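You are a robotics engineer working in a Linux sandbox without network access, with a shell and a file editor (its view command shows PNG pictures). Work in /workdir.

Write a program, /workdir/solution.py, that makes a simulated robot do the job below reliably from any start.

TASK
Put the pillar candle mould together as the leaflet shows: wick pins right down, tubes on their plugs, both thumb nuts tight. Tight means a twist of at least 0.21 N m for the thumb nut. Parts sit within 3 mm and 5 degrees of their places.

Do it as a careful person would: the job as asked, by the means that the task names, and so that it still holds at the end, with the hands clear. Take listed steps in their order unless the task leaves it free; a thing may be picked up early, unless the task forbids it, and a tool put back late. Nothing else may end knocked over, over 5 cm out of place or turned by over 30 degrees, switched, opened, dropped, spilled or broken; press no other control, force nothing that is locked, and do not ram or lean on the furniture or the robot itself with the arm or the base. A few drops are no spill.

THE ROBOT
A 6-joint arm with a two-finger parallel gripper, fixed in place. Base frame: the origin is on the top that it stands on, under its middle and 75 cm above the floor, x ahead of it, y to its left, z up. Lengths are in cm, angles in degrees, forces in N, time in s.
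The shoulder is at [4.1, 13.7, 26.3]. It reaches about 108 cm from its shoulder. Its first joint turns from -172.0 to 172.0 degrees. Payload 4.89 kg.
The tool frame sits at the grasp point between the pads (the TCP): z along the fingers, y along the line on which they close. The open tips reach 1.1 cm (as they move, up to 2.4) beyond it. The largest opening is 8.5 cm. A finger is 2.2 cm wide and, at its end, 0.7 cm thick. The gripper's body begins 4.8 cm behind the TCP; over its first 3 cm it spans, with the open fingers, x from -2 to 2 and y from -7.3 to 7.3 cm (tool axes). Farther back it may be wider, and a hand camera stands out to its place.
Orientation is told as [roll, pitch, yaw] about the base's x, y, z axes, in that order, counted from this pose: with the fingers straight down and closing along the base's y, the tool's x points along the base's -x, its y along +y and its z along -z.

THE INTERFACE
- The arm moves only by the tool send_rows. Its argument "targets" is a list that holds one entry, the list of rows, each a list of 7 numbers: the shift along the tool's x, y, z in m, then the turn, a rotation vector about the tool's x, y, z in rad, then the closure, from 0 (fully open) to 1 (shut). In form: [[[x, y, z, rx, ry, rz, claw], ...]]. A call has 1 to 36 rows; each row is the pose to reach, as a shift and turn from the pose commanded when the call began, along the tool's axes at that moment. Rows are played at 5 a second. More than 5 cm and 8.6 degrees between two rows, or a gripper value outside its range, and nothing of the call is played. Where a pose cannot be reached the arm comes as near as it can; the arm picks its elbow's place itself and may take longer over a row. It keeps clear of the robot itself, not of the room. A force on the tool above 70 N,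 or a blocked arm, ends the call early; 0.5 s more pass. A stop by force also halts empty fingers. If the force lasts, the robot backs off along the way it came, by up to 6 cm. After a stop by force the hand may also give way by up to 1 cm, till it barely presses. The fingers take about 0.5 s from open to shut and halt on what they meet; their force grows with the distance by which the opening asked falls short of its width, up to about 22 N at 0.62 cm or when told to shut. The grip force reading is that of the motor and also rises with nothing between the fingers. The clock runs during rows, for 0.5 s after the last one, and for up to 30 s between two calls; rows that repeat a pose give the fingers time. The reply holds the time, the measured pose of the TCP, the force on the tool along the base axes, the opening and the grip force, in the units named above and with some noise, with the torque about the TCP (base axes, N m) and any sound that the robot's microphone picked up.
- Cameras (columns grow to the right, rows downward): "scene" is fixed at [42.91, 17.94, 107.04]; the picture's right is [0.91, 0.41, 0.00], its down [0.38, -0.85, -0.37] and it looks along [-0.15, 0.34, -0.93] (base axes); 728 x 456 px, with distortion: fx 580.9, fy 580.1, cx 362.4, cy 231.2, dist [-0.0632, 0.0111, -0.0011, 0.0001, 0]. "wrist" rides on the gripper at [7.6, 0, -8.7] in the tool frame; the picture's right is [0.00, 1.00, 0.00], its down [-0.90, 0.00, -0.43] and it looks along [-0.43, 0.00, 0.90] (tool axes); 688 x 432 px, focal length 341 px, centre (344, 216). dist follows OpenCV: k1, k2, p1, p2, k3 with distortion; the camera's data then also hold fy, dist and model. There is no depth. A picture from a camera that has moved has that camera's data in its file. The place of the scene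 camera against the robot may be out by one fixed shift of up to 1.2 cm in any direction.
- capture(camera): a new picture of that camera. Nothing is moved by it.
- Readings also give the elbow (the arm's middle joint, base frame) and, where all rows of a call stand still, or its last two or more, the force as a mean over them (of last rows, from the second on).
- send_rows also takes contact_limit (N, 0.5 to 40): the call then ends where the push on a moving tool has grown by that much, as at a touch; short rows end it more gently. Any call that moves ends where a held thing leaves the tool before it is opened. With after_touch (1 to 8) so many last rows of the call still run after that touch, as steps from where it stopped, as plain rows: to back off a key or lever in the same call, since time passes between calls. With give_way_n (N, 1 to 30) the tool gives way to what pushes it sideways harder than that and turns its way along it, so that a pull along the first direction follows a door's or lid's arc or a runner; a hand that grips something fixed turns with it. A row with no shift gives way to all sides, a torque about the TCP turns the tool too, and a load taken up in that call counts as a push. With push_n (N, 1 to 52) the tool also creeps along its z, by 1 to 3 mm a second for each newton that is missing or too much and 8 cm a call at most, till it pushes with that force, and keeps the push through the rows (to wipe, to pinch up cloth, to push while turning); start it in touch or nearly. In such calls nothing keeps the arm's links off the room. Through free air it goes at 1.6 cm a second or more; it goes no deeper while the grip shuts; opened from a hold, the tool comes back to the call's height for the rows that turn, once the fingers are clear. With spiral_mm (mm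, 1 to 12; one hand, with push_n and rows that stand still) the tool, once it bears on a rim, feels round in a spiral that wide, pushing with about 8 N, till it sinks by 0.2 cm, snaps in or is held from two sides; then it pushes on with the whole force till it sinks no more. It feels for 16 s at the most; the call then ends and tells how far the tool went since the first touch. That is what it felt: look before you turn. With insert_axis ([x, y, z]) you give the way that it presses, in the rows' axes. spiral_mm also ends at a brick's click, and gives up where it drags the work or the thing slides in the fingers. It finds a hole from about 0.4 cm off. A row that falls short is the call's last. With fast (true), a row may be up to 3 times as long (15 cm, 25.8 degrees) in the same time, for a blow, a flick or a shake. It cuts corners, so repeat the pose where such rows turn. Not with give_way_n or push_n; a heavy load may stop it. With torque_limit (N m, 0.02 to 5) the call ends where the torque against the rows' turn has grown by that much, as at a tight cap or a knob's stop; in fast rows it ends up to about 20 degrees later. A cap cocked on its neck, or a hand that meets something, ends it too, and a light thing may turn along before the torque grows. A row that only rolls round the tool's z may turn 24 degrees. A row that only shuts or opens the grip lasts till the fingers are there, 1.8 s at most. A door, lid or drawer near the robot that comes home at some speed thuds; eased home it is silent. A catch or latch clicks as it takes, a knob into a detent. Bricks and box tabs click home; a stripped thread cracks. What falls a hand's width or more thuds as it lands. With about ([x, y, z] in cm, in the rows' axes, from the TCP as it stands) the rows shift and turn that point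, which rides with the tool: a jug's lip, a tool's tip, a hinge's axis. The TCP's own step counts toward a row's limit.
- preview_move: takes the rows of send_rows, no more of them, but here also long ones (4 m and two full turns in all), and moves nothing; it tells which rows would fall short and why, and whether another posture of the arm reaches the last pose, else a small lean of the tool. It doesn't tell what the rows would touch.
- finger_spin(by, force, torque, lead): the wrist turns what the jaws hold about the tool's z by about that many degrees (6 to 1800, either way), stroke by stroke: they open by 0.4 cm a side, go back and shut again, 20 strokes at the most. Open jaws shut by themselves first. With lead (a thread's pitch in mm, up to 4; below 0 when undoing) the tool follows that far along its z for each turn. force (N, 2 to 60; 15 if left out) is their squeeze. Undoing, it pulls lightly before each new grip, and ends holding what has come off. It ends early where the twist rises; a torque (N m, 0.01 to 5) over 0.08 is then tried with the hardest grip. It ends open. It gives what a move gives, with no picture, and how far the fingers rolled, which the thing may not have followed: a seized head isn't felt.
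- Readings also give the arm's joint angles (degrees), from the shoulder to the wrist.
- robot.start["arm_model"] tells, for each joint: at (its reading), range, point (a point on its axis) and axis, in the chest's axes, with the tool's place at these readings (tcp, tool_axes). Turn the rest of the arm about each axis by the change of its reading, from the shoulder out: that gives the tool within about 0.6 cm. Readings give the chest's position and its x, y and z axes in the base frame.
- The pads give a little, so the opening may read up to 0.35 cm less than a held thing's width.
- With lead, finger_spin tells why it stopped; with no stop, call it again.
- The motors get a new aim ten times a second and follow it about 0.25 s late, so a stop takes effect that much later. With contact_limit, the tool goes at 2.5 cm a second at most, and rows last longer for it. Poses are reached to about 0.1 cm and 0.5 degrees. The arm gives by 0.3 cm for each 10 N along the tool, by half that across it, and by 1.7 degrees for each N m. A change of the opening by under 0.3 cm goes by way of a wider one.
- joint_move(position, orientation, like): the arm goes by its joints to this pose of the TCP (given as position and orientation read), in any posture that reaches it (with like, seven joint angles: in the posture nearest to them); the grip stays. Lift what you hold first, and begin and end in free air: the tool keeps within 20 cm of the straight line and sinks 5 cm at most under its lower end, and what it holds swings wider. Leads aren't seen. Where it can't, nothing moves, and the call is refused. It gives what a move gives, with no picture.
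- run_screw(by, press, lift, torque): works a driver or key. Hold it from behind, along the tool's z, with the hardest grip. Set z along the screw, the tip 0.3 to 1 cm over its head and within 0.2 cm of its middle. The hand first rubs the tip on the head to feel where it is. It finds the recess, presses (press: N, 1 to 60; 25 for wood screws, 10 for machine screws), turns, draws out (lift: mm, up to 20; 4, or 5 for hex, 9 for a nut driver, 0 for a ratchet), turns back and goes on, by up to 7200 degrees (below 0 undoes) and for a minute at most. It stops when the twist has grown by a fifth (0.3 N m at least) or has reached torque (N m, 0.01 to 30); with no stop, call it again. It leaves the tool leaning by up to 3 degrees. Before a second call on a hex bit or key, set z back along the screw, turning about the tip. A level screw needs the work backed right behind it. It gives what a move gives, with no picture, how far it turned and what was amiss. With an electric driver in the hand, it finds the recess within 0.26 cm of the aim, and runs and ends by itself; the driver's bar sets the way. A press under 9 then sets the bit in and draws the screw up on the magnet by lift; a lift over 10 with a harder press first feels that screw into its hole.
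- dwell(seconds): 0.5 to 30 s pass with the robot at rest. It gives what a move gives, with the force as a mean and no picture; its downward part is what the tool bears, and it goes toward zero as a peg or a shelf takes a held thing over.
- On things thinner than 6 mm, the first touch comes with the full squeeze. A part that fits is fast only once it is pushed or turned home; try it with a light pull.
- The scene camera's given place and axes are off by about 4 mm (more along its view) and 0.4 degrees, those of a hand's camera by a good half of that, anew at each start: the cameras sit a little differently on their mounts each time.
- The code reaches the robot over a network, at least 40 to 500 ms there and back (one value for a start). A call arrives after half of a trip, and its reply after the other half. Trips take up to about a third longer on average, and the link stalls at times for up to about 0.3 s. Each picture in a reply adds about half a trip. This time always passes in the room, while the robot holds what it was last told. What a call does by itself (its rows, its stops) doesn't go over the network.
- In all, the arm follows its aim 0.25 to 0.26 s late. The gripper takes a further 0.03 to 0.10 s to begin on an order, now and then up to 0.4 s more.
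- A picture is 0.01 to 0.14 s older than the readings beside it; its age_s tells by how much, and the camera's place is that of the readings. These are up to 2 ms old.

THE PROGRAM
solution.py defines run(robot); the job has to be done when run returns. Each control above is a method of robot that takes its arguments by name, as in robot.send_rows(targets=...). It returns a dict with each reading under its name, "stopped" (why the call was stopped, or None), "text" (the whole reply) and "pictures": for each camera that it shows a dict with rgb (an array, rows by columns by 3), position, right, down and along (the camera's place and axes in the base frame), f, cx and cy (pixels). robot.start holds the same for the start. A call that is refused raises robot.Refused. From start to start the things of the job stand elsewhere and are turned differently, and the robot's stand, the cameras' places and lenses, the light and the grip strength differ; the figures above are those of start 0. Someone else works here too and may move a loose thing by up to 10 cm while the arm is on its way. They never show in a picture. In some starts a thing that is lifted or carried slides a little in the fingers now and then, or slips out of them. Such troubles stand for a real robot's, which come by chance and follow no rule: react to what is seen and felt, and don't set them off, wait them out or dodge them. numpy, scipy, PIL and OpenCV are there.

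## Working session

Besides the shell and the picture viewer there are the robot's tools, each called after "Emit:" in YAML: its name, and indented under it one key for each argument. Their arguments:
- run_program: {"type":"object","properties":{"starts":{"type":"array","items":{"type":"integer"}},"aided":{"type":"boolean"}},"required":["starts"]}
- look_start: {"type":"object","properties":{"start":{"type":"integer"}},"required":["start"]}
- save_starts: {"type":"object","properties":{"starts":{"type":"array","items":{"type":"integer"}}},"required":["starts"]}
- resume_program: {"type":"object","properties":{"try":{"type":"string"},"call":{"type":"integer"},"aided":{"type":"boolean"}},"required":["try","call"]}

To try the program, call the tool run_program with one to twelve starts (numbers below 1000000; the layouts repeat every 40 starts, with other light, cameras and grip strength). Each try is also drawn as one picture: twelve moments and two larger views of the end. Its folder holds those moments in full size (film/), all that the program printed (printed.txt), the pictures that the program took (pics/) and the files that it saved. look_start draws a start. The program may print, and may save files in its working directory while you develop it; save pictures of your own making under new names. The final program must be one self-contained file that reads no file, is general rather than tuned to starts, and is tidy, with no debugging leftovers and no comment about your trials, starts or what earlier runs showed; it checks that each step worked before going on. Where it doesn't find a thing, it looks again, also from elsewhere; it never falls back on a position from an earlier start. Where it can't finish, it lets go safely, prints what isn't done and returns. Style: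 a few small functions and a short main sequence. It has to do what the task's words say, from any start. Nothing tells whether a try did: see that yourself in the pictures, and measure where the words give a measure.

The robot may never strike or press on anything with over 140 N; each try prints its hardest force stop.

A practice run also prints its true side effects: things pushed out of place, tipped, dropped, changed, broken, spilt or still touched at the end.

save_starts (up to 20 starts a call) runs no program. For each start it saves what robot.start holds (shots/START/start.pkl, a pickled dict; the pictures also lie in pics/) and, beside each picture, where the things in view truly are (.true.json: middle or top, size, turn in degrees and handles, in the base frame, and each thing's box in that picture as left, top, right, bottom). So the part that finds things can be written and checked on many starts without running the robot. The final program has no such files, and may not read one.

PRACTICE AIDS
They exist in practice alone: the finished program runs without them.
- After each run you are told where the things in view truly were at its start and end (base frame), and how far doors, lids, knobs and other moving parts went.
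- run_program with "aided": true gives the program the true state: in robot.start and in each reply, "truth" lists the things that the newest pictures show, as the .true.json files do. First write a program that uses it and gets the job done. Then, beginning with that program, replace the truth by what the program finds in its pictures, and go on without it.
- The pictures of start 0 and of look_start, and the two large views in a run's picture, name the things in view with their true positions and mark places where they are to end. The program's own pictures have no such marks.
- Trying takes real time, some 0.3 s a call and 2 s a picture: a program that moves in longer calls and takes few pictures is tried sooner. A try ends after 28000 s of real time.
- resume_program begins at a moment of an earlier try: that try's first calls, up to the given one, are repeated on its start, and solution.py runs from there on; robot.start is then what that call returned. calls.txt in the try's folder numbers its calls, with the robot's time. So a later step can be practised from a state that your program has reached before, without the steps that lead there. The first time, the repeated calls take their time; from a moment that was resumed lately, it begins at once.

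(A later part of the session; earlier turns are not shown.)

```bash
cd /workdir && cat src/d_bench.py
```

```text
# ---------------------------------------------------------------- what is where

def arm_spheres(T, gap):
    """Hand and wrist as spheres (x, y, z, radius) at this tool pose and opening."""
    half, tip = gap / 2, tip_reach(gap)
    finger = np.array([(x, half + 0.33, tip - 0.35, 0.37) for x in (-0.75, 0, 0.75)]
                      + [(x, half + 0.6, tip - 1.7, 0.7) for x in (-0.6, 0.6)]
                      + [(0, half + 1.2, tip - 4.5, 1.8), (0, 4.3 + gap / 10, -6.5, 2.1)])
    body = [(0, 0, -9, 4.2), (0, 0, -14, 4.2), (8.2, 0, -10, 2.4), (-4.5, 0, -12, 2.2)]
    hand = np.vstack([finger, finger * (1, -1, 1, 1), body])
    return np.vstack([np.c_[carry_points(T, hand[:, :3]), hand[:, 3]], wrist_spheres(T)])


def columns_of(kind, T):
    """A thing as upright columns (x, y, top, radius)."""
    length, width, height = SIZE[kind]
    half = (length - width) / 2 + (length > width) * 0.15 * width
    levels = np.linspace(max(height, RIM_TOP), 0, int(height) + 2 if fallen(T) else 1)
    points = carry_points(T, box_corners(np.linspace(-half, half, int(half) + 1), [0], levels))
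    return np.insert(points + (0, 0, width / 2 * np.sin(np.radians(tilt(T)))), 3, width / 2, axis=1)


def beside_mount(points):
    """How far points lie outside the robot's mounting plate, seen from above."""
    return (abs(points[..., :2] - MOUNT_MIDDLE) - MOUNT_HALF).max(-1)


class Bench:
    """The places of the mould, of the loose parts and of whatever else stands about."""

    SEARCH_SPOTS = ((-34, 5), (32, 0), (0, 5), (22, -20), (25, 20), (-10, -16), (-25, 16), (48, -8), (0, 0))

    def __init__(self, arm):
        self.arm, self.view, self.base = arm, None, None
        self.loose = {kind: [] for kind in ("pad", "plate", "block", "tube", "nut", "pin")}
        self.fitted, self.misses, self.mislaid = [], [], set()
        self.searches = {kind: product((34, 42, 27), self.SEARCH_SPOTS) for kind in self.loose}
        self.cells = level_grid(SHOULDER, 120, 1.0, 0.0)
        self.green, self.wooden = np.zeros((2, *self.cells.shape[:2]), bool)

    def look(self):
        arm = self.arm
        picture = arm.robot.capture(camera="wrist")["pictures"]["wrist"]
        self.view = View(picture, arm.T, arm.gap, arm.camera, self.view and self.view.balance)
        return self.view

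    def note(self, view):
        """Take in what a view shows; returns the loose things found in it."""
        rgb, in_sight = view.sample(self.cells)
        self.green |= in_sight & coloured(rgb, "bench")
        self.wooden |= in_sight & coloured(rgb, "block")
        found = {}
        for kind, known in self.loose.items():
            poses = self.pins_in(view, found["block"]) if kind == "pin" else detect(view, kind, known)
            found[kind] = self.update(kind, poses)
        standing = [(kind, T) for kind, T in self.things() if not fallen(T)]
        for kind in self.mislaid & {"pin", "tube"}:
            found[kind] += self.update(kind, lying(view, kind, standing))
        return found

    def update(self, kind, poses):
        """Enter the poses at which loose things were seen in place of what was known of them."""
        poses = [T for T in poses if apart(T, self.base) < 65 and self.doubts(kind, T) < 3
                 and (fallen(T) or not self.fitted or not self.on_mould(middle_of(kind, T)))]
        older = [T for T in self.loose[kind] if all(offset(kind, T, new) > 3 for new in poses)]
        self.loose[kind] = (poses + older)[:1 if kind in (*FLAT, "block") else None]
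        return poses

    def pins_in(self, view, blocks):
        known, slots = self.loose["pin"], [T @ flat(x, 0, SLOT_FLOOR) for T in blocks[:1] for x in SLOTS]
        self.loose["pin"] = [T for T in known if fallen(T) or not slots]
        return [T for T in slots if pin_stands(view, T, any(apart(T, pin) < 2 for pin in known))]

    def forget(self, kind, part):
        self.loose[kind] = [T for T in self.loose[kind] if T is not part]

    def strike_off(self, kind, part):
        """Note that a part is not where it had seemed to be."""
        self.forget(kind, part)
        self.misses.append(middle_of(kind, part))

    def doubts(self, kind, part):
        return sum(norm(middle_of(kind, part) - miss) < 1.5 for miss in self.misses)

    def on_mould(self, point):
        return (abs(carry_points(inv(self.base), point)[:2]) < np.divide(SIZE["base"][:2], 2)).all()

    def seat(self, kind, x):
        return self.base @ flat(x, 0, SEAT[kind])

    def things(self):
        return ([(kind, T) for kind, poses in self.loose.items() for T in poses] + [("base", self.base)]
                + [("stud", self.base @ flat(x, 0)) for x in STUDS]
                + [(kind, self.seat(kind, x)) for kind, x in self.fitted])

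    def covered(self, margin):
        """The cells of the bench that lie under known things or this near them."""
        columns = np.vstack([columns_of(*thing) for thing in self.things()])
        return np.any([norm(self.cells[..., :2] - c[:2], axis=-1) < c[3] + margin for c in columns], 0)

    def read_map(self, values, points):
        return ndimage.map_coordinates(values, (points - self.cells[0, 0]).T[1::-1], order=1)

    def clearance(self, skip=None):
        """A function of spheres and a slope: how far they keep from everything but one part.

        Large unknown things behind the mould are taken to lean back by that slope, as the leaflet does."""
        known = self.green | self.wooden | self.covered(2.5) | (norm((self.cells - SHOULDER)[..., :2], axis=-1) < 30)
        labels, _ = ndimage.label(ndimage.binary_opening(~known, np.ones((3, 3))))
        large = ndimage.binary_closing((labels > 0) & (np.bincount(labels.ravel())[labels] > 150), iterations=2)
        small = self.cells[(labels > 0) & ~large] + (0, 0, 8)
        large &= carry_points(inv(self.base), self.cells)[..., 1] * carry_points(inv(self.base), SHOULDER)[1] < 0
        room = ndimage.distance_transform_edt(~large) - ndimage.distance_transform_edt(large)
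        points, rgb, in_sight = self.view.plan(1.2, 0.4)
        slats = points[in_sight & ndimage.binary_opening(coloured(rgb, "block"))]
        mount = self.cells[abs(beside_mount(self.cells) + 2.2) < 0.5] + (0, 0, MOUNT_TOP)
        columns = np.vstack([columns_of(kind, T) for kind, T in self.things() if T is not skip]
                            + [np.insert(slats, 3, 0.2, axis=1), np.insert([*mount, *small], 3, 0.5, axis=1)])

        def distance(spheres, slope):
            centres = spheres[:, :3]
            beside = norm(centres[:, None, :2] - columns[:, :2], axis=2) - columns[:, 3]
            above = centres[:, None, 2] - columns[:, 2]
            to_columns = np.where((beside > 0) & (above > 0), np.hypot(beside, above),
                                  np.maximum(beside, above)).min(1)
            to_large = (self.read_map(room, centres) + slope * centres[:, 2]) / np.hypot(1, slope)
            return np.min([to_columns, to_large, centres[:, 2] + 1], axis=0) - spheres[:, 3]
        return distance

    def awkwardness(self, gap, skip=None):
        """A function that rates a tool pose by the room round hand and wrist, the reach and the turn to it."""
        clearance, here = self.clearance(skip), split_yaw(self.arm.T)[0]

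        def rating(T):
            spheres = arm_spheres(T, gap)
            room = clearance(spheres, 0.5 if tilt(T @ DOWN) < 25 else 0.1)
            if room[spheres[:, 3] == WRIST_RADIUS].min() < 1.5:
                return np.inf
            cramped = max(0, 1 - (room / np.clip(spheres[:, 3] * 1.3, 0.4, 3.0)).min())
            strained = max(0, 0.5 - min(posture(T)[2], posture(up(T, 5))[2]))
            return 8 * cramped ** 2 + 4 * strained + abs(split_yaw(T)[0] - here) / 120
        return rating

    def aim_at(self, target, distance, yaws=range(0, 360, 20), pitches=(15, 0, -15)):
        """Point the camera at a target from a place that is clear and in easy reach."""
        arm, clearance, here = self.arm, self.clearance(), split_yaw(self.arm.T)[0]
        back = DOWN @ pose(-carry_points(CAMERA, (0, 0, distance)))
        options = [((abs(roll) + abs(pitch - pitches[0])) / 15, flat(*target, yaw) @ pose(turn=(roll, pitch, 0)) @ back)
                   for yaw, pitch, roll in product(yaws, pitches, (0, -15, 15))]

        def rating(T):
            cramped = max(0, 2 - clearance(arm_spheres(T, FULL_GAP), 0.1).min())
            return 2 * cramped + 20 * max(0, 0.5 - posture(T)[2]) + abs(split_yaw(T)[0] - here) / 90
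        arm.travel(best_option(options, rating, lambda T: arm.can_follow(arm.route(T, CRUISE))), CRUISE)

    def look_at(self, *aim):
        self.aim_at(*aim)
        return self.look()

    def base_sightings(self):
        """Look over the bench from one place after another; yields what looks like the mould base."""
        arm = self.arm
        bearing = bench_bearing(arm.robot.start["pictures"]["scene"])
        bearing = heading(arm.T[:3, 3] - SHOULDER) if bearing is None else bearing
        for shift, twist in ((0, 0), (0, 70), (18, -40), (-18, 40), (0, -90), (36, 0), (-30, 0)):
            spot = SHOULDER + 46 * direction(bearing + shift)
            with suppress(Trouble):
                arm.travel(raised(flat(*spot[:2], 0, bearing + twist) @ pose(turn=(0, 8, 0)) @ DOWN, 33), 27)
            for base in detect(self.look(), "base")[:1]:
                yield facing(base, base[:3, 3] - SHOULDER)

    def calibrate_on(self, base):
        """Calibrate the hand camera on the base; False if the pictures do not agree with it."""
        self.base, views = base, [self.view]
        self.note(self.view)
        for yaw, distance, pitch in ((-72, 36, 22), (-108, 23, 3), (72, 23, 3), (108, 36, 22)):
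            with suppress(Trouble):
                views.append(self.look_at(middle_of("base", up(base, 1)), distance,
                                          [heading(base[:, 0]) + yaw], [pitch]))
        camera, self.base, match = calibrate(views, base)
        if match < 0.6 or len(views) < 3:
            return False
        for view in views:
            self.arm.camera = view.camera = camera
            self.note(view)
        return True

    def survey(self):
        """Find the base and see what stands on either side of it."""
        if not any(self.calibrate_on(base) for base in self.base_sightings()):
            raise Failure("the mould base was not found")
        for spot in self.SEARCH_SPOTS[1::-1]:
            self.scan((self.base @ flat(*spot))[:3, 3], 40)

    def scan(self, spot, distance=34):
        """See what lies round this spot of the bench, if the camera can get there."""
        with suppress(Trouble):
            self.note(self.look_at(spot * (1, 1, 0), distance))

    def find(self, kind):
        """The last known pose of such a part; if there is none, look round the bench for one."""
        while not self.loose[kind]:
            distance, spot = next(self.searches[kind], (None, None))
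            if spot is None:
                raise Failure(f"no {kind} was found")
            self.mislaid.add(kind)
            self.scan((self.base @ flat(*spot))[:3, 3], distance)
        return min(self.loose[kind], key=lambda T: (self.doubts(kind, T), fallen(T), apart(T, self.base)))

    def find_again(self, kind, guess):
        """The part's pose from a new picture, or None if it is no longer there."""
        for T in self.note(self.look())[kind]:
            if offset(kind, T, guess) < 2 and fallen(T) == fallen(guess):
                return self.range_pin(T) if kind == "pin" and fallen(T) else T
        return self.strike_off(kind, guess)

    def range_pin(self, seen):
        """A fallen pin may lie on something: take its height from a second picture."""
        first, arm = self.view, self.arm
        aside = [(0, pose(side * 7 * seen[:3, 1]) @ up(arm.T, 2)) for side in (-1, 1)]
        arm.follow(best_option(aside, self.awkwardness(FULL_GAP), lambda T: arm.can_follow([T])))
        pin, match = triangulate_pin([first, self.look()], seen)
        if match < 0.3:
            return self.strike_off("pin", seen)
        self.forget("pin", seen)
        self.loose["pin"].append(pin)
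        return pin

    def inspect(self, kind, x, sunk=0.0):
        """Look at the mould and follow its base; tells whether this part shows in its place."""
        yaws = heading(self.base[:, 0]) + np.array([-130, -50, 50, 130])
        view = self.look_at(self.seat("pad", x / 2)[:3, 3], 28, yaws, (15, 25))
        base, match = fit_pose("base", view, self.base, (0.1, 0.1, 0, 0, 0, 0.5), (4, 2.5, 1.5))
        self.base = base if match > 0.35 else self.base
        if kind == "pin":
            return False
        seat = up(self.seat(kind, x), -sunk)
        spread = (0.1, 0.1, 0.1, 0, 0, 0) if kind in ROUND else (0.1, 0.1, 0.2, 0.1, 1, 0.5)
        T, match = fit_pose(kind, view, seat, spread, (4, 2.5, 2))
        return match > 0.45 and apart(T, seat) < 0.3 and tilt(T) < 2
```

```bash
cd /workdir && cat src/e_job.py
```

```text
# ---------------------------------------------------------------- picking up

def grips(kind, rest):
    """Ways to hold a part that rests tilted by this angle: drawback, and tool pose in its frame.

    A fallen part is best taken at a slant, so that the hand can turn it towards upright."""
    _, width, height = SIZE[kind]
    if kind in FLAT:
        turns = list(product((0, 180), (0, 0.25, -0.25), range(-12, 13, 6)))
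        plain = product(range(-35, 36, 7), (0, -2, 2, -3.5, 3.5, -5, 5, -7, 7))
        righting = [(0, 120, 9.3), (1, 126, 9.3)]
    else:
        turns = list(product(range(0, 360, 15), [0], [0]))
        plain = product(range(-21, 22, 7), [0])
        righting = [(abs(lean - 45) / 7, rest - lean, 0) for lean in (38, 45, 52)]
    ways = [(abs(lean) / 7 + (shift / 3) ** 2 + 4, rest + lean, shift) for lean, shift in plain]
    if rest:
        ways = [(cost, side * slant, side * shift) for cost, slant, shift in ways + righting for side in (-1, 1)]
    for (cost, slant, shift), (yaw, aside, roll) in product(ways, turns):
        depth = BITE[kind] + HOLD[kind] - height + width / 2 * abs(np.radians(roll))
        yield (cost + abs(aside) + abs(roll) / 1.2,
               flat(shift, aside, HOLD[kind], 0) @ pose(turn=(roll, 0, 0)) @ flat(0, 0, 0, yaw * (kind not in FLAT))
               @ pose(turn=(0, slant, 0)) @ DOWN @ flat(0, 0, depth - tip_reach(width), yaw * (kind in FLAT)))


def tip_height(T, width):
    """How low the fingertips come as they close on a thing of this width."""
    tips = [box_corners((-1.1, 1.1), (-gap / 2 - 0.7, gap / 2 + 0.7), (tip_reach(gap),))
            for gap in (width, width + JAW_PLAY)]
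    return carry_points(T, np.vstack(tips))[:, 2].min()


def off_bench(T, width):
    """A grasp, lifted between its jaws as far as keeps the fingertips off the bench."""
    way = (0, 0, 1) - T[2, 1] * T[:3, 1]
    return pose(way / way[2] * max(0, TIP_GAP - tip_height(T, width))) @ T


def takes_hold(kind, part, grasp):
    """Whether both fingertips come far enough down the part's sides."""
    _, width, height = SIZE[kind]
    tips = carry_points(inv(part) @ grasp, box_corners((-1.1, 1.1), (-width / 2, width / 2), [tip_reach(width)]))
    if abs(part[2, 2]) < 0.6:
        depths = 0.18 * width - tips @ part[2, :3]
    else:
        depths = tips[:, 2] if part[2, 2] < 0 else (RIM_TOP if kind == "plate" else height) - tips[:, 2]
        depths -= BITE[kind] / 3.3
    return depths.reshape(2, 2).max(0).min() > 0


def way_out(kind, part, grasp, rating):
    """Stations that lift a part, first drawing it from under the robot's mounting plate."""
    columns, lifted = columns_of(kind, part), up(grasp, 3)
    shifts = [length * direction(yaw) for length in range(25) for yaw in range(0, 360, 30)]
    options = [(norm(shift) / 2, pose(shift) @ lifted) for shift in shifts
               if (beside_mount(columns[:, :3] + shift) > columns[:, 3] + 1.2).all()]
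    return [up(grasp, 2.5), best_option(options, rating, np.any) if options[0][0] else lifted]


def approach(arm, grasp):
    """Stations to the place above a grasp from which the part is looked at."""
    hover = raised(grasp, grasp[2, 3] + 7.5)
    if apart(arm.T, hover) < 3 and norm(turn_of(inv(arm.T) @ hover)) < 20:
        return [hover]
    return arm.route(hover, CRUISE)


def choose_grasp(bench, kind, part):
    """The best grasp that the arm can reach, and the stations that lift the part from there."""
    arm, width = bench.arm, SIZE[kind][1]
    rating = bench.awkwardness(width + JAW_PLAY, skip=part)
    inward = pose(-0.4 * direction(heading(part[:3, 3] - SHOULDER)))
    ends = [part, part @ overturn(kind)] if fallen(part) and kind in ("pin", "tube") else [part]
    options = [(drawback, end @ grip) for drawback, grip in grips(kind, 90 * int(tilt(part) / 90 + 4 / 9))
               for end in ends]
    options = [(drawback + 8 * abs(T[2, 1]) * (kind not in FLAT), off_bench(T, width))
               for drawback, T in options if T[2, 2] < -0.4]

    def feasible(T):
        lift = way_out(kind, part, T, rating)
        return arm.can_follow([*approach(arm, T), inward @ T, T, *lift, raised(lift[-1], CRUISE)])
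    grasp = best_option([option for option in options if takes_hold(kind, part, option[1])], rating, feasible)
    return grasp, way_out(kind, part, grasp, rating)


def locate(bench, kind):
    """Go to a loose part and look at it closely; returns its pose."""
    for _ in range(8):
        guess = bench.find(kind)
        if fallen(guess):
            bench.aim_at(middle_of(kind, guess), 24, range(0, 360, 20), (25, 10, -5))
        else:
            bench.arm.follow(*approach(bench.arm, choose_grasp(bench, kind, guess)[0]))
        seen = bench.find_again(kind, guess)
        if seen is not None:
            return seen
    raise Trouble(f"the {kind} was never where it had been seen")


def pick(bench, kind, part):
    """Take hold of a part, lift it, and see that it has come along."""
    arm, width = bench.arm, SIZE[kind][1]
    grasp, lift = choose_grasp(bench, kind, part)
    arm.claw = claw_for(width + JAW_PLAY)
    arm.follow(*approach(arm, grasp), up(grasp, BITE[kind] + 1))
    if not arm.feel(up(grasp, 0.15)):
        grasp = up(arm.T, TIP_GAP + tip_reach(width) - tip_reach(width + JAW_PLAY))
        if not takes_hold(kind, part, grasp):
            raise Trouble(f"the fingers met something on the way to the {kind}")
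    arm.settle(grasp, within=(0.09, 0.09, np.clip(tip_height(grasp, width) - 0.08, 0.04, 0.2)))
    if kind == "pin" and fallen(part):
        arm.lower_to(up(grasp, -TIP_GAP), 2.0)
    arm.shut_on(width)
    arm.held, arm.taken_from = square_in_hand(kind, inv(arm.T) @ part), part
    (bench.forget if holds(arm, kind) else bench.strike_off)(kind, part)
    check_held(arm, kind)
    arm.follow(*lift)
    if see_in_hand(bench, kind) > BITE[kind] / 3:
        raise Trouble(f"the {kind} slid in the fingers")


def square_in_hand(kind, held):
    """The part as the jaws centre it, its y turned to point along the line on which they close."""
    if kind in ("pin", "tube") and inv(held)[2, 3] < SIZE[kind][2] / 2:
        held = held @ overturn(kind)
    across = DOWN @ held
    slant, roll = heading((across[2, 2], across[0, 2])), -np.degrees(np.arcsin(across[1, 2]))
    return DOWN @ pose(across[:3, 3] * (1, 0, 1), (0, slant, 0)) @ pose(turn=(roll * (kind in FLAT), 0, 0))


def holds(arm, kind):
    width = SIZE[kind][1]
    return arm.held is not None and abs(arm.gap - width) < min(0.5, 0.6 * width)


def check_held(arm, kind):
    if not holds(arm, kind):
        raise Trouble(f"the {kind} is not in the fingers")


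def see_in_hand(bench, kind):
    """Measure where the part sits in the fingers; returns how far it has slid."""
    arm, before = bench.arm, bench.arm.held
    check_held(arm, kind)
    arm.held = pose_in_hand(bench.look(), kind, before)
    return apart(arm.held, before)


def let_go(arm):
    """Open the fingers a little if they are shut, and lift the hand clear."""
    if arm.claw == 1.0:
        arm.set_gap(min(arm.gap + JAW_PLAY, FULL_GAP))
    arm.held = None
    arm.follow(up(arm.T, np.clip(CRUISE - arm.T[2, 3], 0, 4)), raised(arm.T, CRUISE))
    arm.claw = 0.0


def lay_down(bench, kind):
    """Lower the held part on a bare patch of the bench, as nearly upright as the grip allows.

    A pad or plate that has been turned over is set down sloping, one end on the bench."""
    arm, slant = bench.arm, turn_of(DOWN @ bench.arm.held)[1]
    halfway, most = (abs(slant) - 80, 130) if kind in FLAT else (90, 90 + MOST_SLANT)
    rest = 0 if abs(slant) < MOST_SLANT and kind != "pin" else halfway if abs(slant) < most else 180
    resting = pose(turn=(0, np.copysign(rest, slant), 0))
    resting = up(resting, -carry_points(resting, corners_of(kind))[:, 2].min())
    room = ndimage.distance_transform_edt(ndimage.binary_closing(bench.green) & ~bench.wooden & ~bench.covered(1.0))
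    spots = bench.cells[::5, ::5][room[::5, ::5] > 6]
    places = [flat(*spot, yaw) @ resting for spot in spots for yaw in range(0, 360, 30)]
    options = [(apart(T, arm.T) / 30 + max(0, 6 - bench.read_map(room, carry_points(T, corners_of(kind))).min()), T)
               for T in places]
    awkwardness = bench.awkwardness(SIZE[kind][1] + JAW_PLAY)
    onward = [grip for drawback, grip in grips(kind, rest * (rest >= 90))
              if drawback == 0 and (resting @ grip)[2, 2] < -0.4 and abs((resting @ grip)[2, 1]) < 0.01][:4]

    def next_grasp(T):
        return min((T @ grip for grip in onward), key=awkwardness, default=T @ inv(arm.held))

    def stations(T):
        return arm.route(up(T, 5) @ inv(arm.held), STUD_TOP + 2 + (T @ inv(arm.held))[2, 3] + SIZE[kind][2])
    place = best_option(options, lambda T: awkwardness(T @ inv(arm.held)) + awkwardness(next_grasp(T)),
                        lambda T: arm.can_follow(stations(T)) and arm.can_follow(arm.route(next_grasp(T), CRUISE)))
    arm.follow(*stations(place))
    if arm.feel(up(place, 0.3 * (rest % 90 == 0)) @ inv(arm.held), 2.5) and rest % 90 == 0:
        arm.lower_to(place @ inv(arm.held), 2.0)
    let_go(arm)
    bench.scan(middle_of(kind, place), 30)


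def fetch(bench, kind):
    """Get a part into the fingers. One that has fallen over is first stood up, unless it is a pin."""
    for _ in range(5):
        part = locate(bench, kind)
        pick(bench, kind, part)
        if not fallen(part) or kind == "pin" and tilt(DOWN @ bench.arm.held) < MOST_SLANT:
            return
        lay_down(bench, kind)
    raise Trouble(f"the {kind} could not be turned upright")


# ---------------------------------------------------------------- fitting

def is_over(arm, seat):
    return arm.held is not None and norm((arm.T @ arm.held - seat)[:2, 3]) < 1


def insert(bench, kind, seat, mouth):
    """Bring the held part to a seat that it begins to enter this far above."""
    arm, awkwardness = bench.arm, bench.awkwardness(SIZE[kind][1] + JAW_PLAY)

    def stations(T):
        above = up(T, STUD_TOP + 1 + BITE[kind] - T[2, 3]) @ inv(arm.held)
        return [arm.T] if is_over(arm, T) else arm.route(above, above[2, 3])
    turns = [(0, seat @ flat(0, 0, 0, yaw)) for yaw in range(0, 360, 180 if kind in FLAT else 15)]
    seat = best_option(turns, lambda T: awkwardness(T @ inv(arm.held)),
                       lambda T: arm.can_follow([*stations(T), T @ inv(arm.held)]))
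    arm.follow(*stations(seat))
    left = min(mouth, (arm.T @ arm.held - seat)[2, 3])
    guides = [(x, 0, 0) for x in (STUDS if kind in FLAT else (0,))]
    for attempt in range(10):
        see_in_hand(bench, kind)
        shift = PLAY[kind] * np.sqrt(attempt / 2) * direction(137.5 * attempt)
        aim = pose(shift) @ up(seat, left + 0.4) @ inv(arm.held)
        if arm.feel(aim, 2.5):
            arm.settle(aim, carry_points(arm.held, guides), (*[max(0.05, PLAY[kind] / 3)] * 2, 0.15))
        left = arm.lower_to(seat @ inv(arm.held), PUSH[kind])
        check_held(arm, kind)
        if left < SHORT[kind]:
            return let_go(arm)
        arm.feel(up(arm.T, 0.5 + max(0, mouth - left) * (kind not in FLAT)), 10)
        left = min(left, mouth) if kind in FLAT else mouth
    raise Trouble(f"the {kind} does not go down")


def press_home(bench, kind, x, sunk=0.0):
    """Press lightly on a part in its place; returns how far it stands proud, below 0 if it is missing."""
    arm, gap = bench.arm, PRESS_GAP[kind]
    top = up(bench.seat(kind, x), max(SIZE[kind][2], RIM_TOP) + tip_reach(gap) - sunk)
    place = min((top @ flat(0, 0, 0, yaw) @ DOWN for yaw in (0, 180)), key=bench.awkwardness(gap))
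    arm.claw = claw_for(gap)
    arm.travel(raised(up(place, 2), CRUISE), CRUISE)
    if arm.feel(up(place, 0.5), 3.0):
        arm.lower_to(place, PUSH[kind])
    proud = (arm.T - place)[2, 3]
    arm.follow(raised(up(place, 2), CRUISE))
    arm.claw = 0.0
    return proud


def put_back(bench, kind):
    """Set the held part down where it was taken from, or else on a bare patch, or else right here."""
    arm = bench.arm
    with suppress(Trouble):
        if holds(arm, kind) and not fallen(arm.taken_from) and not bench.on_mould(arm.taken_from[:3, 3]):
            insert(bench, kind, arm.taken_from, 2.0)
    with suppress(Trouble):
        if holds(arm, kind):
            lay_down(bench, kind)
    if arm.held is not None and arm.gap > 0.15:
        arm.feel(up(arm.T, -arm.T[2, 3]), 3.0)


def recover(bench, kind, seat):
    """After a mishap, free the hand and look round; tells whether the part was left at its seat."""
    arm, spots = bench.arm, [bench.arm.T]
    stuck = holds(arm, kind) and is_over(arm, seat) and not arm.feel(raised(arm.T, 24), 6)
    if not stuck:
        put_back(bench, kind)
    at_seat = is_over(arm, seat)
    if arm.held is not None:
        bench.mislaid.add(kind)
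        spots = glide(arm.T, flat(*arm.taken_from[:3, 3]) @ DOWN, step=25, swing=720)
    let_go(arm)
    for spot in spots:
        bench.scan(spot[:3, 3])
    return at_seat


def height_error(bench, kind, x, sunk=0.0):
    """How far a part stands above its place, by sight or else by touch; below 0 if it is missing."""
    return 0.0 if bench.inspect(kind, x, sunk) else press_home(bench, kind, x, sunk)


def fit_part(bench, kind, x):
    """Fetch a part and put it in its place; if it gets away or sits badly, take it up again."""
    proud = -np.inf
    for _ in range(7):
        seat, at_seat = bench.seat(kind, x), True
        try:
            if proud > 0:
                pick(bench, kind, up(seat, proud))
            else:
                fetch(bench, kind)
            insert(bench, kind, seat, MOUTH[kind] - SEAT[kind])
        except Trouble as trouble:
            print(f"Trying again: {trouble}.")
            at_seat = recover(bench, kind, seat)
        proud = height_error(bench, kind, x) if at_seat else -np.inf
        if abs(proud) < 0.3:
            return bench.fitted.append((kind, x))
    raise Trouble(f"the {kind} could not be fitted")


# ---------------------------------------------------------------- the thumb nuts

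def over_nut(bench, x, sunk):
    """The tool pose for turning a nut that has sunk this far, the fingertips above the plate's rim."""
    reach = SIZE["nut"][2] - NUT_BITE + tip_reach(SIZE["nut"][1]) - min(sunk, NUT_TRAVEL)
    return flat(*up(bench.seat("nut", x), reach)[:3, 3], split_yaw(bench.arm.T)[0]) @ DOWN


def spin(bench, x, sunk, by):
    """Turn a nut on; returns how far it has sunk and whether it has come tight."""
    arm, place = bench.arm, over_nut(bench, x, sunk)
    arm.feel(place)
    arm.settle(place, within=(0.07, 0.07, 0.07))
    reply = arm.read(arm.robot.finger_spin(by=float(by), force=15, torque=TIGHT_NM, lead=10 * PITCH))
    return sunk + reply["fingers rolled"] / 360 * PITCH, "torque asked" in (reply["stopped"] or "")


def turn_nut(bench, x, sunk, goal):
    """Turn a nut till it has sunk to the goal or is tight; tells whether it is tight."""
    arm, tight = bench.arm, False
    arm.claw = claw_for(SIZE["nut"][1] + JAW_PLAY)
    arm.travel(up(over_nut(bench, x, sunk), 2), CRUISE)
    for _ in range(8):
        by = (goal - sunk) / PITCH * 360
        if by > 45 and not tight:
            sunk, tight = spin(bench, x, sunk, min(by, 1000))
    let_go(arm)
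    return tight


def tighten_nuts(bench):
    """Run both nuts nearly down first: one tightened alone would tip the plate over its tube."""
    for x in STUDS:
        turn_nut(bench, x, 0.0, NUT_TRAVEL - NUT_SLACK)
        bench.inspect("nut", x)
    for x in STUDS[::-1] * 2:
        if not turn_nut(bench, x, NUT_TRAVEL - NUT_SLACK / 2, 2 * NUT_TRAVEL):
            raise Trouble("a thumb nut did not come tight")
        if abs(height_error(bench, "nut", x, NUT_TRAVEL)) > 0.3:
            raise Trouble("a thumb nut is stuck above the plate")


def run(robot):
    bench = Bench(Arm(robot))
    try:
        bench.survey()
        for kind, x in STEPS:
            fit_part(bench, kind, x)
        tighten_nuts(bench)
        print("The mould is together and both thumb nuts are tight.")
    except (Trouble, Failure, robot.Refused) as reason:
        undone = [f"fit a {kind}" for kind, x in STEPS if (kind, x) not in bench.fitted]
        print(f"Stopped: {reason}. Not done: {', '.join([*undone, 'tighten the thumb nuts'])}.")
    with suppress(Trouble, robot.Refused):
        let_go(bench.arm)
        bench.arm.follow(raised(bench.arm.T, CRUISE + 11))
```

```bash
cd /workdir && cat src/z_debug.py; cat lg sm mk.sh; cat dev/fake.py dev/ed.py; ls; ls runs 2>/dev/null | tail -15
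```

```text
# ======== development logging (not part of the final program)
import pickle, sys, traceback
np.set_printoptions(precision=2, suppress=True, linewidth=200)
_run = run
_LOG = []; _VIEWS = []
def _log(*a): _LOG.append(' '.join(str(x) for x in a))
def _p(T): return f"({T[0,3]:.2f} {T[1,3]:.2f} {T[2,3]:.2f} y{heading(T[:,0]):.1f} t{tilt(T):.1f})"
def _h(H): A = DOWN @ H; return f"{A[:3,3]}{turn_of(A)}"
_NAMES = {'red sealing pad': 'pad', 'blue pouring plate': 'plate', 'wick pin': 'pin', 'mould tube': 'tube', 'thumb nut': 'nut', 'mould base': 'base', 'pin block': 'block', 'plate rest': 'rest'}
_SKIP = ('t','position','orientation','wrist_force','ft_torque','finger_gap','finger_force','joint angles','elbow','chest position','chest axes',"joints allow a turn about the tool's z of")
class _Spy:
    def __init__(s, robot): s.r = robot; s.start = robot.start; s.Refused = robot.Refused; s.n = 0; s.seen = set(); s.truth = []; s.held = None
    def __getattr__(s, name):
        def call(**kw):
            if s.n > 800: raise RuntimeError('too many calls')
            r = getattr(s.r, name)(**kw); s.n += 1
            f = sys._getframe(1); st = []
            while f and len(st) < 3:
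                if f.f_code.co_name not in ('send', 'w', '<genexpr>', '<lambda>'): st.append(f.f_code.co_name)
                f = f.f_back
            ex = [l[:260] for l in r['text'].split('\n') if l.split(':')[0] not in _SKIP]
            ex = [e[:17] + ' TOUCH' if 'as much as was asked' in e else e.replace('mean force: ', 'mF') for e in ex]
            if 'position' in r:
                _log(f"  #{s.n}", '<'.join(st), r['t'], r['position'], r['orientation'], 'F', r['wrist_force'], 'Tq', r['ft_torque'], 'gap', r['finger_gap'], *ex)
            else: _log(f"  #{s.n}", '<'.join(st), *ex)
            for t in r.get('truth') or []:
                key = (t['name'], tuple(t['centre']), t.get('tilt'), t.get('yaw'))
                if key not in s.seen and t['name'] in _NAMES: s.seen = {k for k in s.seen if k[0] != key[0] or norm(np.subtract(k[1], key[1])) > 2.5} | {key}; _log('    TRUE', _NAMES[t['name']], t['centre'], 'y', t['yaw'], 't', t['tilt'], t['foot_top_z'])
            if r.get('truth'): s.truth = [dict(t, name=_NAMES[t['name']]) for t in r['truth'] if t['name'] in _NAMES]
            if r.get('truth') and 'position' in r:
                if r['finger_force'] > 8 and r['finger_gap'] > 0.2:
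                    T = pose(r["position"], Rotation.from_euler("xyz", r["orientation"], degrees=True).as_rotvec(degrees=True))
                    c = [(norm(np.array(t['centre']) - T[:3, 3] + (0, 0, 3)), i) for i, t in enumerate(s.truth) if t['name'] in BITE and abs(SIZE[t['name']][1] - r['finger_gap']) < 0.4]
                    if c and min(c)[0] < 8 and st[0] != 'spin':
                        t = s.truth[min(c)[1]]; h = carry_points(inv(T), t['centre'])
                        if s.held is not None and norm(h - s.held) > 0.17: _log(f"* SLID {t['name']} {h - s.held} t{t['tilt']} #{s.n} {st[0]}"); s.held = h
                        if s.held is None: s.held = h
                else: s.held = None
            return r
        return call
def _wrap(owner, name, fmt):
    f = owner[name] if isinstance(owner, dict) else getattr(owner, name)
    def w(*a, **k):
        try: r = f(*a, **k)
        except Trouble as e:
            if not getattr(e, 'told', 0): _log('!! TROUBLE in', name, e); e.told = 1
            raise
        m = fmt(r, *a, **k)
        if m: _log(m)
        return r
    owner.__setitem__(name, w) if isinstance(owner, dict) else setattr(owner, name, w)
_G = globals()
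def _look(v, b):
    _VIEWS.append(dict(n=b.arm.robot.n, tool=v.tool, gap=b.arm.gap, camera=v.camera, base=b.base, loose={k: list(x) for k, x in b.loose.items()}, fitted=list(b.fitted), held=b.arm.held, taken=b.arm.taken_from, mislaid=set(b.mislaid), bare=np.packbits(b.wooden), wood=1, green=np.packbits(b.green), truth=b.arm.robot.truth, by=sys._getframe(2).f_code.co_name, loc={k: x for k, x in sys._getframe(2).f_locals.items() if k in ('kind', 'held', 'x')}))
_wrap(Bench, 'look', _look)
_MOVES = []
_send = Arm.send
def _send2(a, poses, **o):
    T0 = a.T; r = _send(a, poses, **o); _MOVES.append((a.robot.n, T0, poses[-1], a.T, o, r['stopped'])); return r
_send2.__code__ = _send2.__code__.replace(co_name='send'); Arm.send = _send2
_wrap(Bench, 'note', lambda r, b, v: '   saw ' + ' '.join(k + _p(T) for k in r for T in r[k]))
_wrap(_G, 'calibrate', lambda r, *a: f"* calib {(inv(CAMERA)@r[0])[:3,3]}{turn_of(inv(CAMERA)@r[0])} base{_p(r[1])} m{r[2]:.2f}")
_wrap(_G, 'choose_grasp', lambda r, b, k, part: f"   grasp {k} {_p(part)} held {_h(square_in_hand(k, inv(r[0])@part))} room {posture(r[0])[2]:.1f} clear {b.clearance(skip=part)(arm_spheres(r[0],SIZE[k][1]+JAW_PLAY),0.5).min():.2f} wrist {b.clearance(skip=part)(wrist_spheres(r[0]),0.5).min():.1f}")
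_wrap(_G, 'lay_down', lambda r, b, k: f"* laid {k} #{b.arm.robot.n}")
_wrap(_G, 'press_home', lambda r, b, k, *a: f"* pressed {r:.2f}")
_wrap(_G, 'insert', lambda *a: None)
_wrap(_G, 'locate', lambda *a: None)
_wrap(_G, 'pick', lambda r, b, k, *a: f"* picked {k} {_h(b.arm.held)} #{b.arm.robot.n}")
_wrap(_G, 'fit_pose', lambda r, k, vs, g, *a, **kw: sys._getframe(2).f_code.co_name == 'inspect' and f"   insp {k} {(inv(g)@r[0])[:3,3]}{turn_of(inv(g)@r[0])} m{r[1]:.2f}")
_wrap(Bench, 'inspect', lambda r, b, k, *x: f"* {'ok' if r else 'BAD'} {k} #{b.arm.robot.n}")
_wrap(_G, 'see_in_hand', lambda r, b, k, *a: f"{'*' if r > 0.3 else '  '} inhand {k} {_h(b.arm.held)} d{r:.2f} #{b.arm.robot.n}")
_wrap(Arm, 'lower_to', lambda r, *a: f"* left {r:.2f}")
_wrap(_G, 'spin', lambda r, b, *x: f"* s{b.arm.reply['fingers rolled']:.0f}{'T' if r[1] else b.arm.reply['stopped'] or ''}")
def run(robot):
    spy = _Spy(robot)
    try: _G.get('_dev', _run)(spy)
    except (Trouble, Failure) as e: _log('!! ENDED', e)
    except Exception: _log('!! CRASH', traceback.format_exc()[-900:])
    open('log.txt', 'w').write('\n'.join(_LOG) + '\n'); pickle.dump(_VIEWS, open('views.pkl', 'wb')); pickle.dump(_MOVES, open('moves.pkl', 'wb'))
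    for l in _LOG:
        if l.startswith('!!'): print(l[-400:])
#!/bin/bash
# lg RUN from to [width]
sed -n "/#$2 /,/#$3 /p" /workdir/runs/$1/log.txt | sed 's/<fit_part//; s/<insert//; s/; the commanded pose is now the measured one//' | grep -v "can_follow.*every row\|taken" | cut -c1-${4:-190}
#!/bin/bash
for d in /workdir/runs/$1*; do echo -n "== $(basename $d): "; grep "^\*\|^!!" $d/log.txt | grep -v "picked\|calib\|SLID nut" | sed 's/; the commanded pose is now the measured one//; s/^\* left//; s/^\* ok \([a-z]*\) #[0-9]*/\1;/; s/^\* //' | cut -c1-170 | paste -sd' ' | tr -s ' '; done
#!/bin/bash
# usage: mk.sh [final | extra.py]
cd /workdir
cat src/[a-e]_*.py > solution.py
[ "$1" = final ] || cat src/z_debug.py $1 >> solution.py
python -c "import ast;ast.parse(open('solution.py').read())"
exec(open('/workdir/dev/rl.py').read().split("if __name__")[0])
import time
def fake(v):
    class FA: 
        T=v['tool']; gap=8.5
        def can_follow(s,st): return True
        route=Arm.route
    b=Bench(FA()); b.base=v['base']; b.loose.update(v['loose']); b.fitted=v['fitted']; b.view=view_of(v); b.wooden,b.green=[np.unpackbits(v.get(k,v['bare']))[:b.green.size].reshape(b.green.shape)>0 for k in('bare','green')]
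    if not v.get('wood'): b.wooden&=~b.green
    return b
def sub(f,a,b):
    s=open(f).read(); assert s.count(a)==1,(f,a,s.count(a)); open(f,'w').write(s.replace(a,b))
def swap(f,start,end,new):
    s=open(f).read(); i=s.index(start); j=s.index(end,i+1) if end else len(s); open(f,'w').write(s[:i]+new+s[j:])
A,B,C,D,E,Z=['/workdir/src/'+n for n in('a_head.py','b_arm.py','c_vision.py','d_bench.py','e_job.py','z_debug.py')]
dev
lg
mk.sh
pics
runs
shots
sm
solution.py
src
start0
v.png
029_start9
030_start6
031_start24
032_start16
032_start18
032_start23
032_start25
032_start26
032_start27
032_start28
032_start29
032_start30
032_start32
032_start33
032_start35
```

```bash
cd /workdir && ./sm 032_start18 | cut -c1-1500; grep -n "calib\|insp base\|TRUE base" runs/032_start18/log.txt | cut -c1-200 | head -60
```

```text
== 032_start18:  2.90 2.91 2.91 2.99 2.96 3.19 2.91 2.88 3.04 3.01 !! TROUBLE in insert the pad does not go down pad; -0.08 BAD pin #135 -0.06 pressed -0.06 0.00 BAD pin #163 -0.05 pressed -0.05 -0.04 BAD pin #190 -0.03 pressed -0.03 0.05 tube; -0.01 tube; 0.07 tube; 0.50 0.05 plate; -0.01 nut; 0.76 0.77 0.77 0.76 0.76 0.80 0.79 0.83 0.78 0.78 !! TROUBLE in insert the nut does not go down -0.10 0.77 0.76 0.79 0.73 0.74 0.78 0.77 0.79 0.80 0.81 !! TROUBLE in insert the nut does not go down -0.04 0.82 0.89 0.90 0.84 0.88 0.77 0.80 0.82 0.83 0.82 !! TROUBLE in insert the nut does not go down -0.05 0.78 0.78 0.79 0.76 0.78 0.81 0.85 0.81 0.76 0.78 !! TROUBLE in insert the nut does not go down -0.08 0.85 0.92 0.94 0.93 0.92 1.01 0.96 0.92 0.92 0.86 !! TROUBLE in insert the nut does not go down -0.01 0.90 0.92 0.94 0.91 0.91 0.94 0.92 0.95 0.99 0.96 !! TROUBLE in insert the nut does not go down !! CRASH en_from, 2.0)
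12:    TRUE base [44.6, 27.8, 6.2] y 0.0 t 0 [0.0, 12.4]
19:  #5 look<look_at<calibrate_on taken
22:  #8 look<look_at<calibrate_on taken
25:  #11 look<look_at<calibrate_on taken
28:  #14 look<look_at<calibrate_on taken
29:* calib [-0.32  0.09  0.19][-0.01  0.1  -0.19] base(44.59 27.80 -0.00 y0.3 t0.0) m0.98
88:    TRUE base [44.5, 27.8, 6.2] y 0.0 t 0 [0.0, 12.4]
137:    TRUE base [44.6, 27.8, 6.2] y 0.0 t 0 [0.0, 12.4]
149:    TRUE base [44.5, 27.8, 6.2] y 0.0 t 0 [0.0, 12.4]
170:    TRUE base [44.6, 27.8, 6.2] y 0.0 t 0 [0.0, 12.4]
188:    TRUE base [44.5, 27.8, 6.2] y 0.0 t 0 [0.0, 12.4]
200:    TRUE base [44.6, 27.8, 6.2] y 0.0 t 0 [0.0, 12.4]
228:   insp base [-0.   -0.02 -0.  ][-0.  -0.   0.1] m0.97
269:   insp base [0.01 0.01 0.  ][-0.   -0.   -0.03] m0.98
318:   insp base [-0.02 -0.06 -0.  ][-0.   -0.    0.05] m0.97
366:   insp base [-0.05  0.01 -0.  ][-0.    0.    0.01] m0.98
415:   insp base [0.05 0.02 0.  ][-0.   -0.   -0.02] m0.98
454:   insp base [ 0.02  0.01 -0.  ][-0. -0.  0.] m0.92
498:   insp base [-0.02 -0.05 -0.  ][-0.   -0.    0.05] m0.93
554:   insp base [-0.02  0.03 -0.  ][ 0.    0.   -0.04] m0.41
592:    TRUE base [44.5, 27.8, 6.2] y 0.0 t 0 [0.0, 12.4]
603:   insp base [0.26 0.02 0.  ][-0.   -0.    0.12] m0.45
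```

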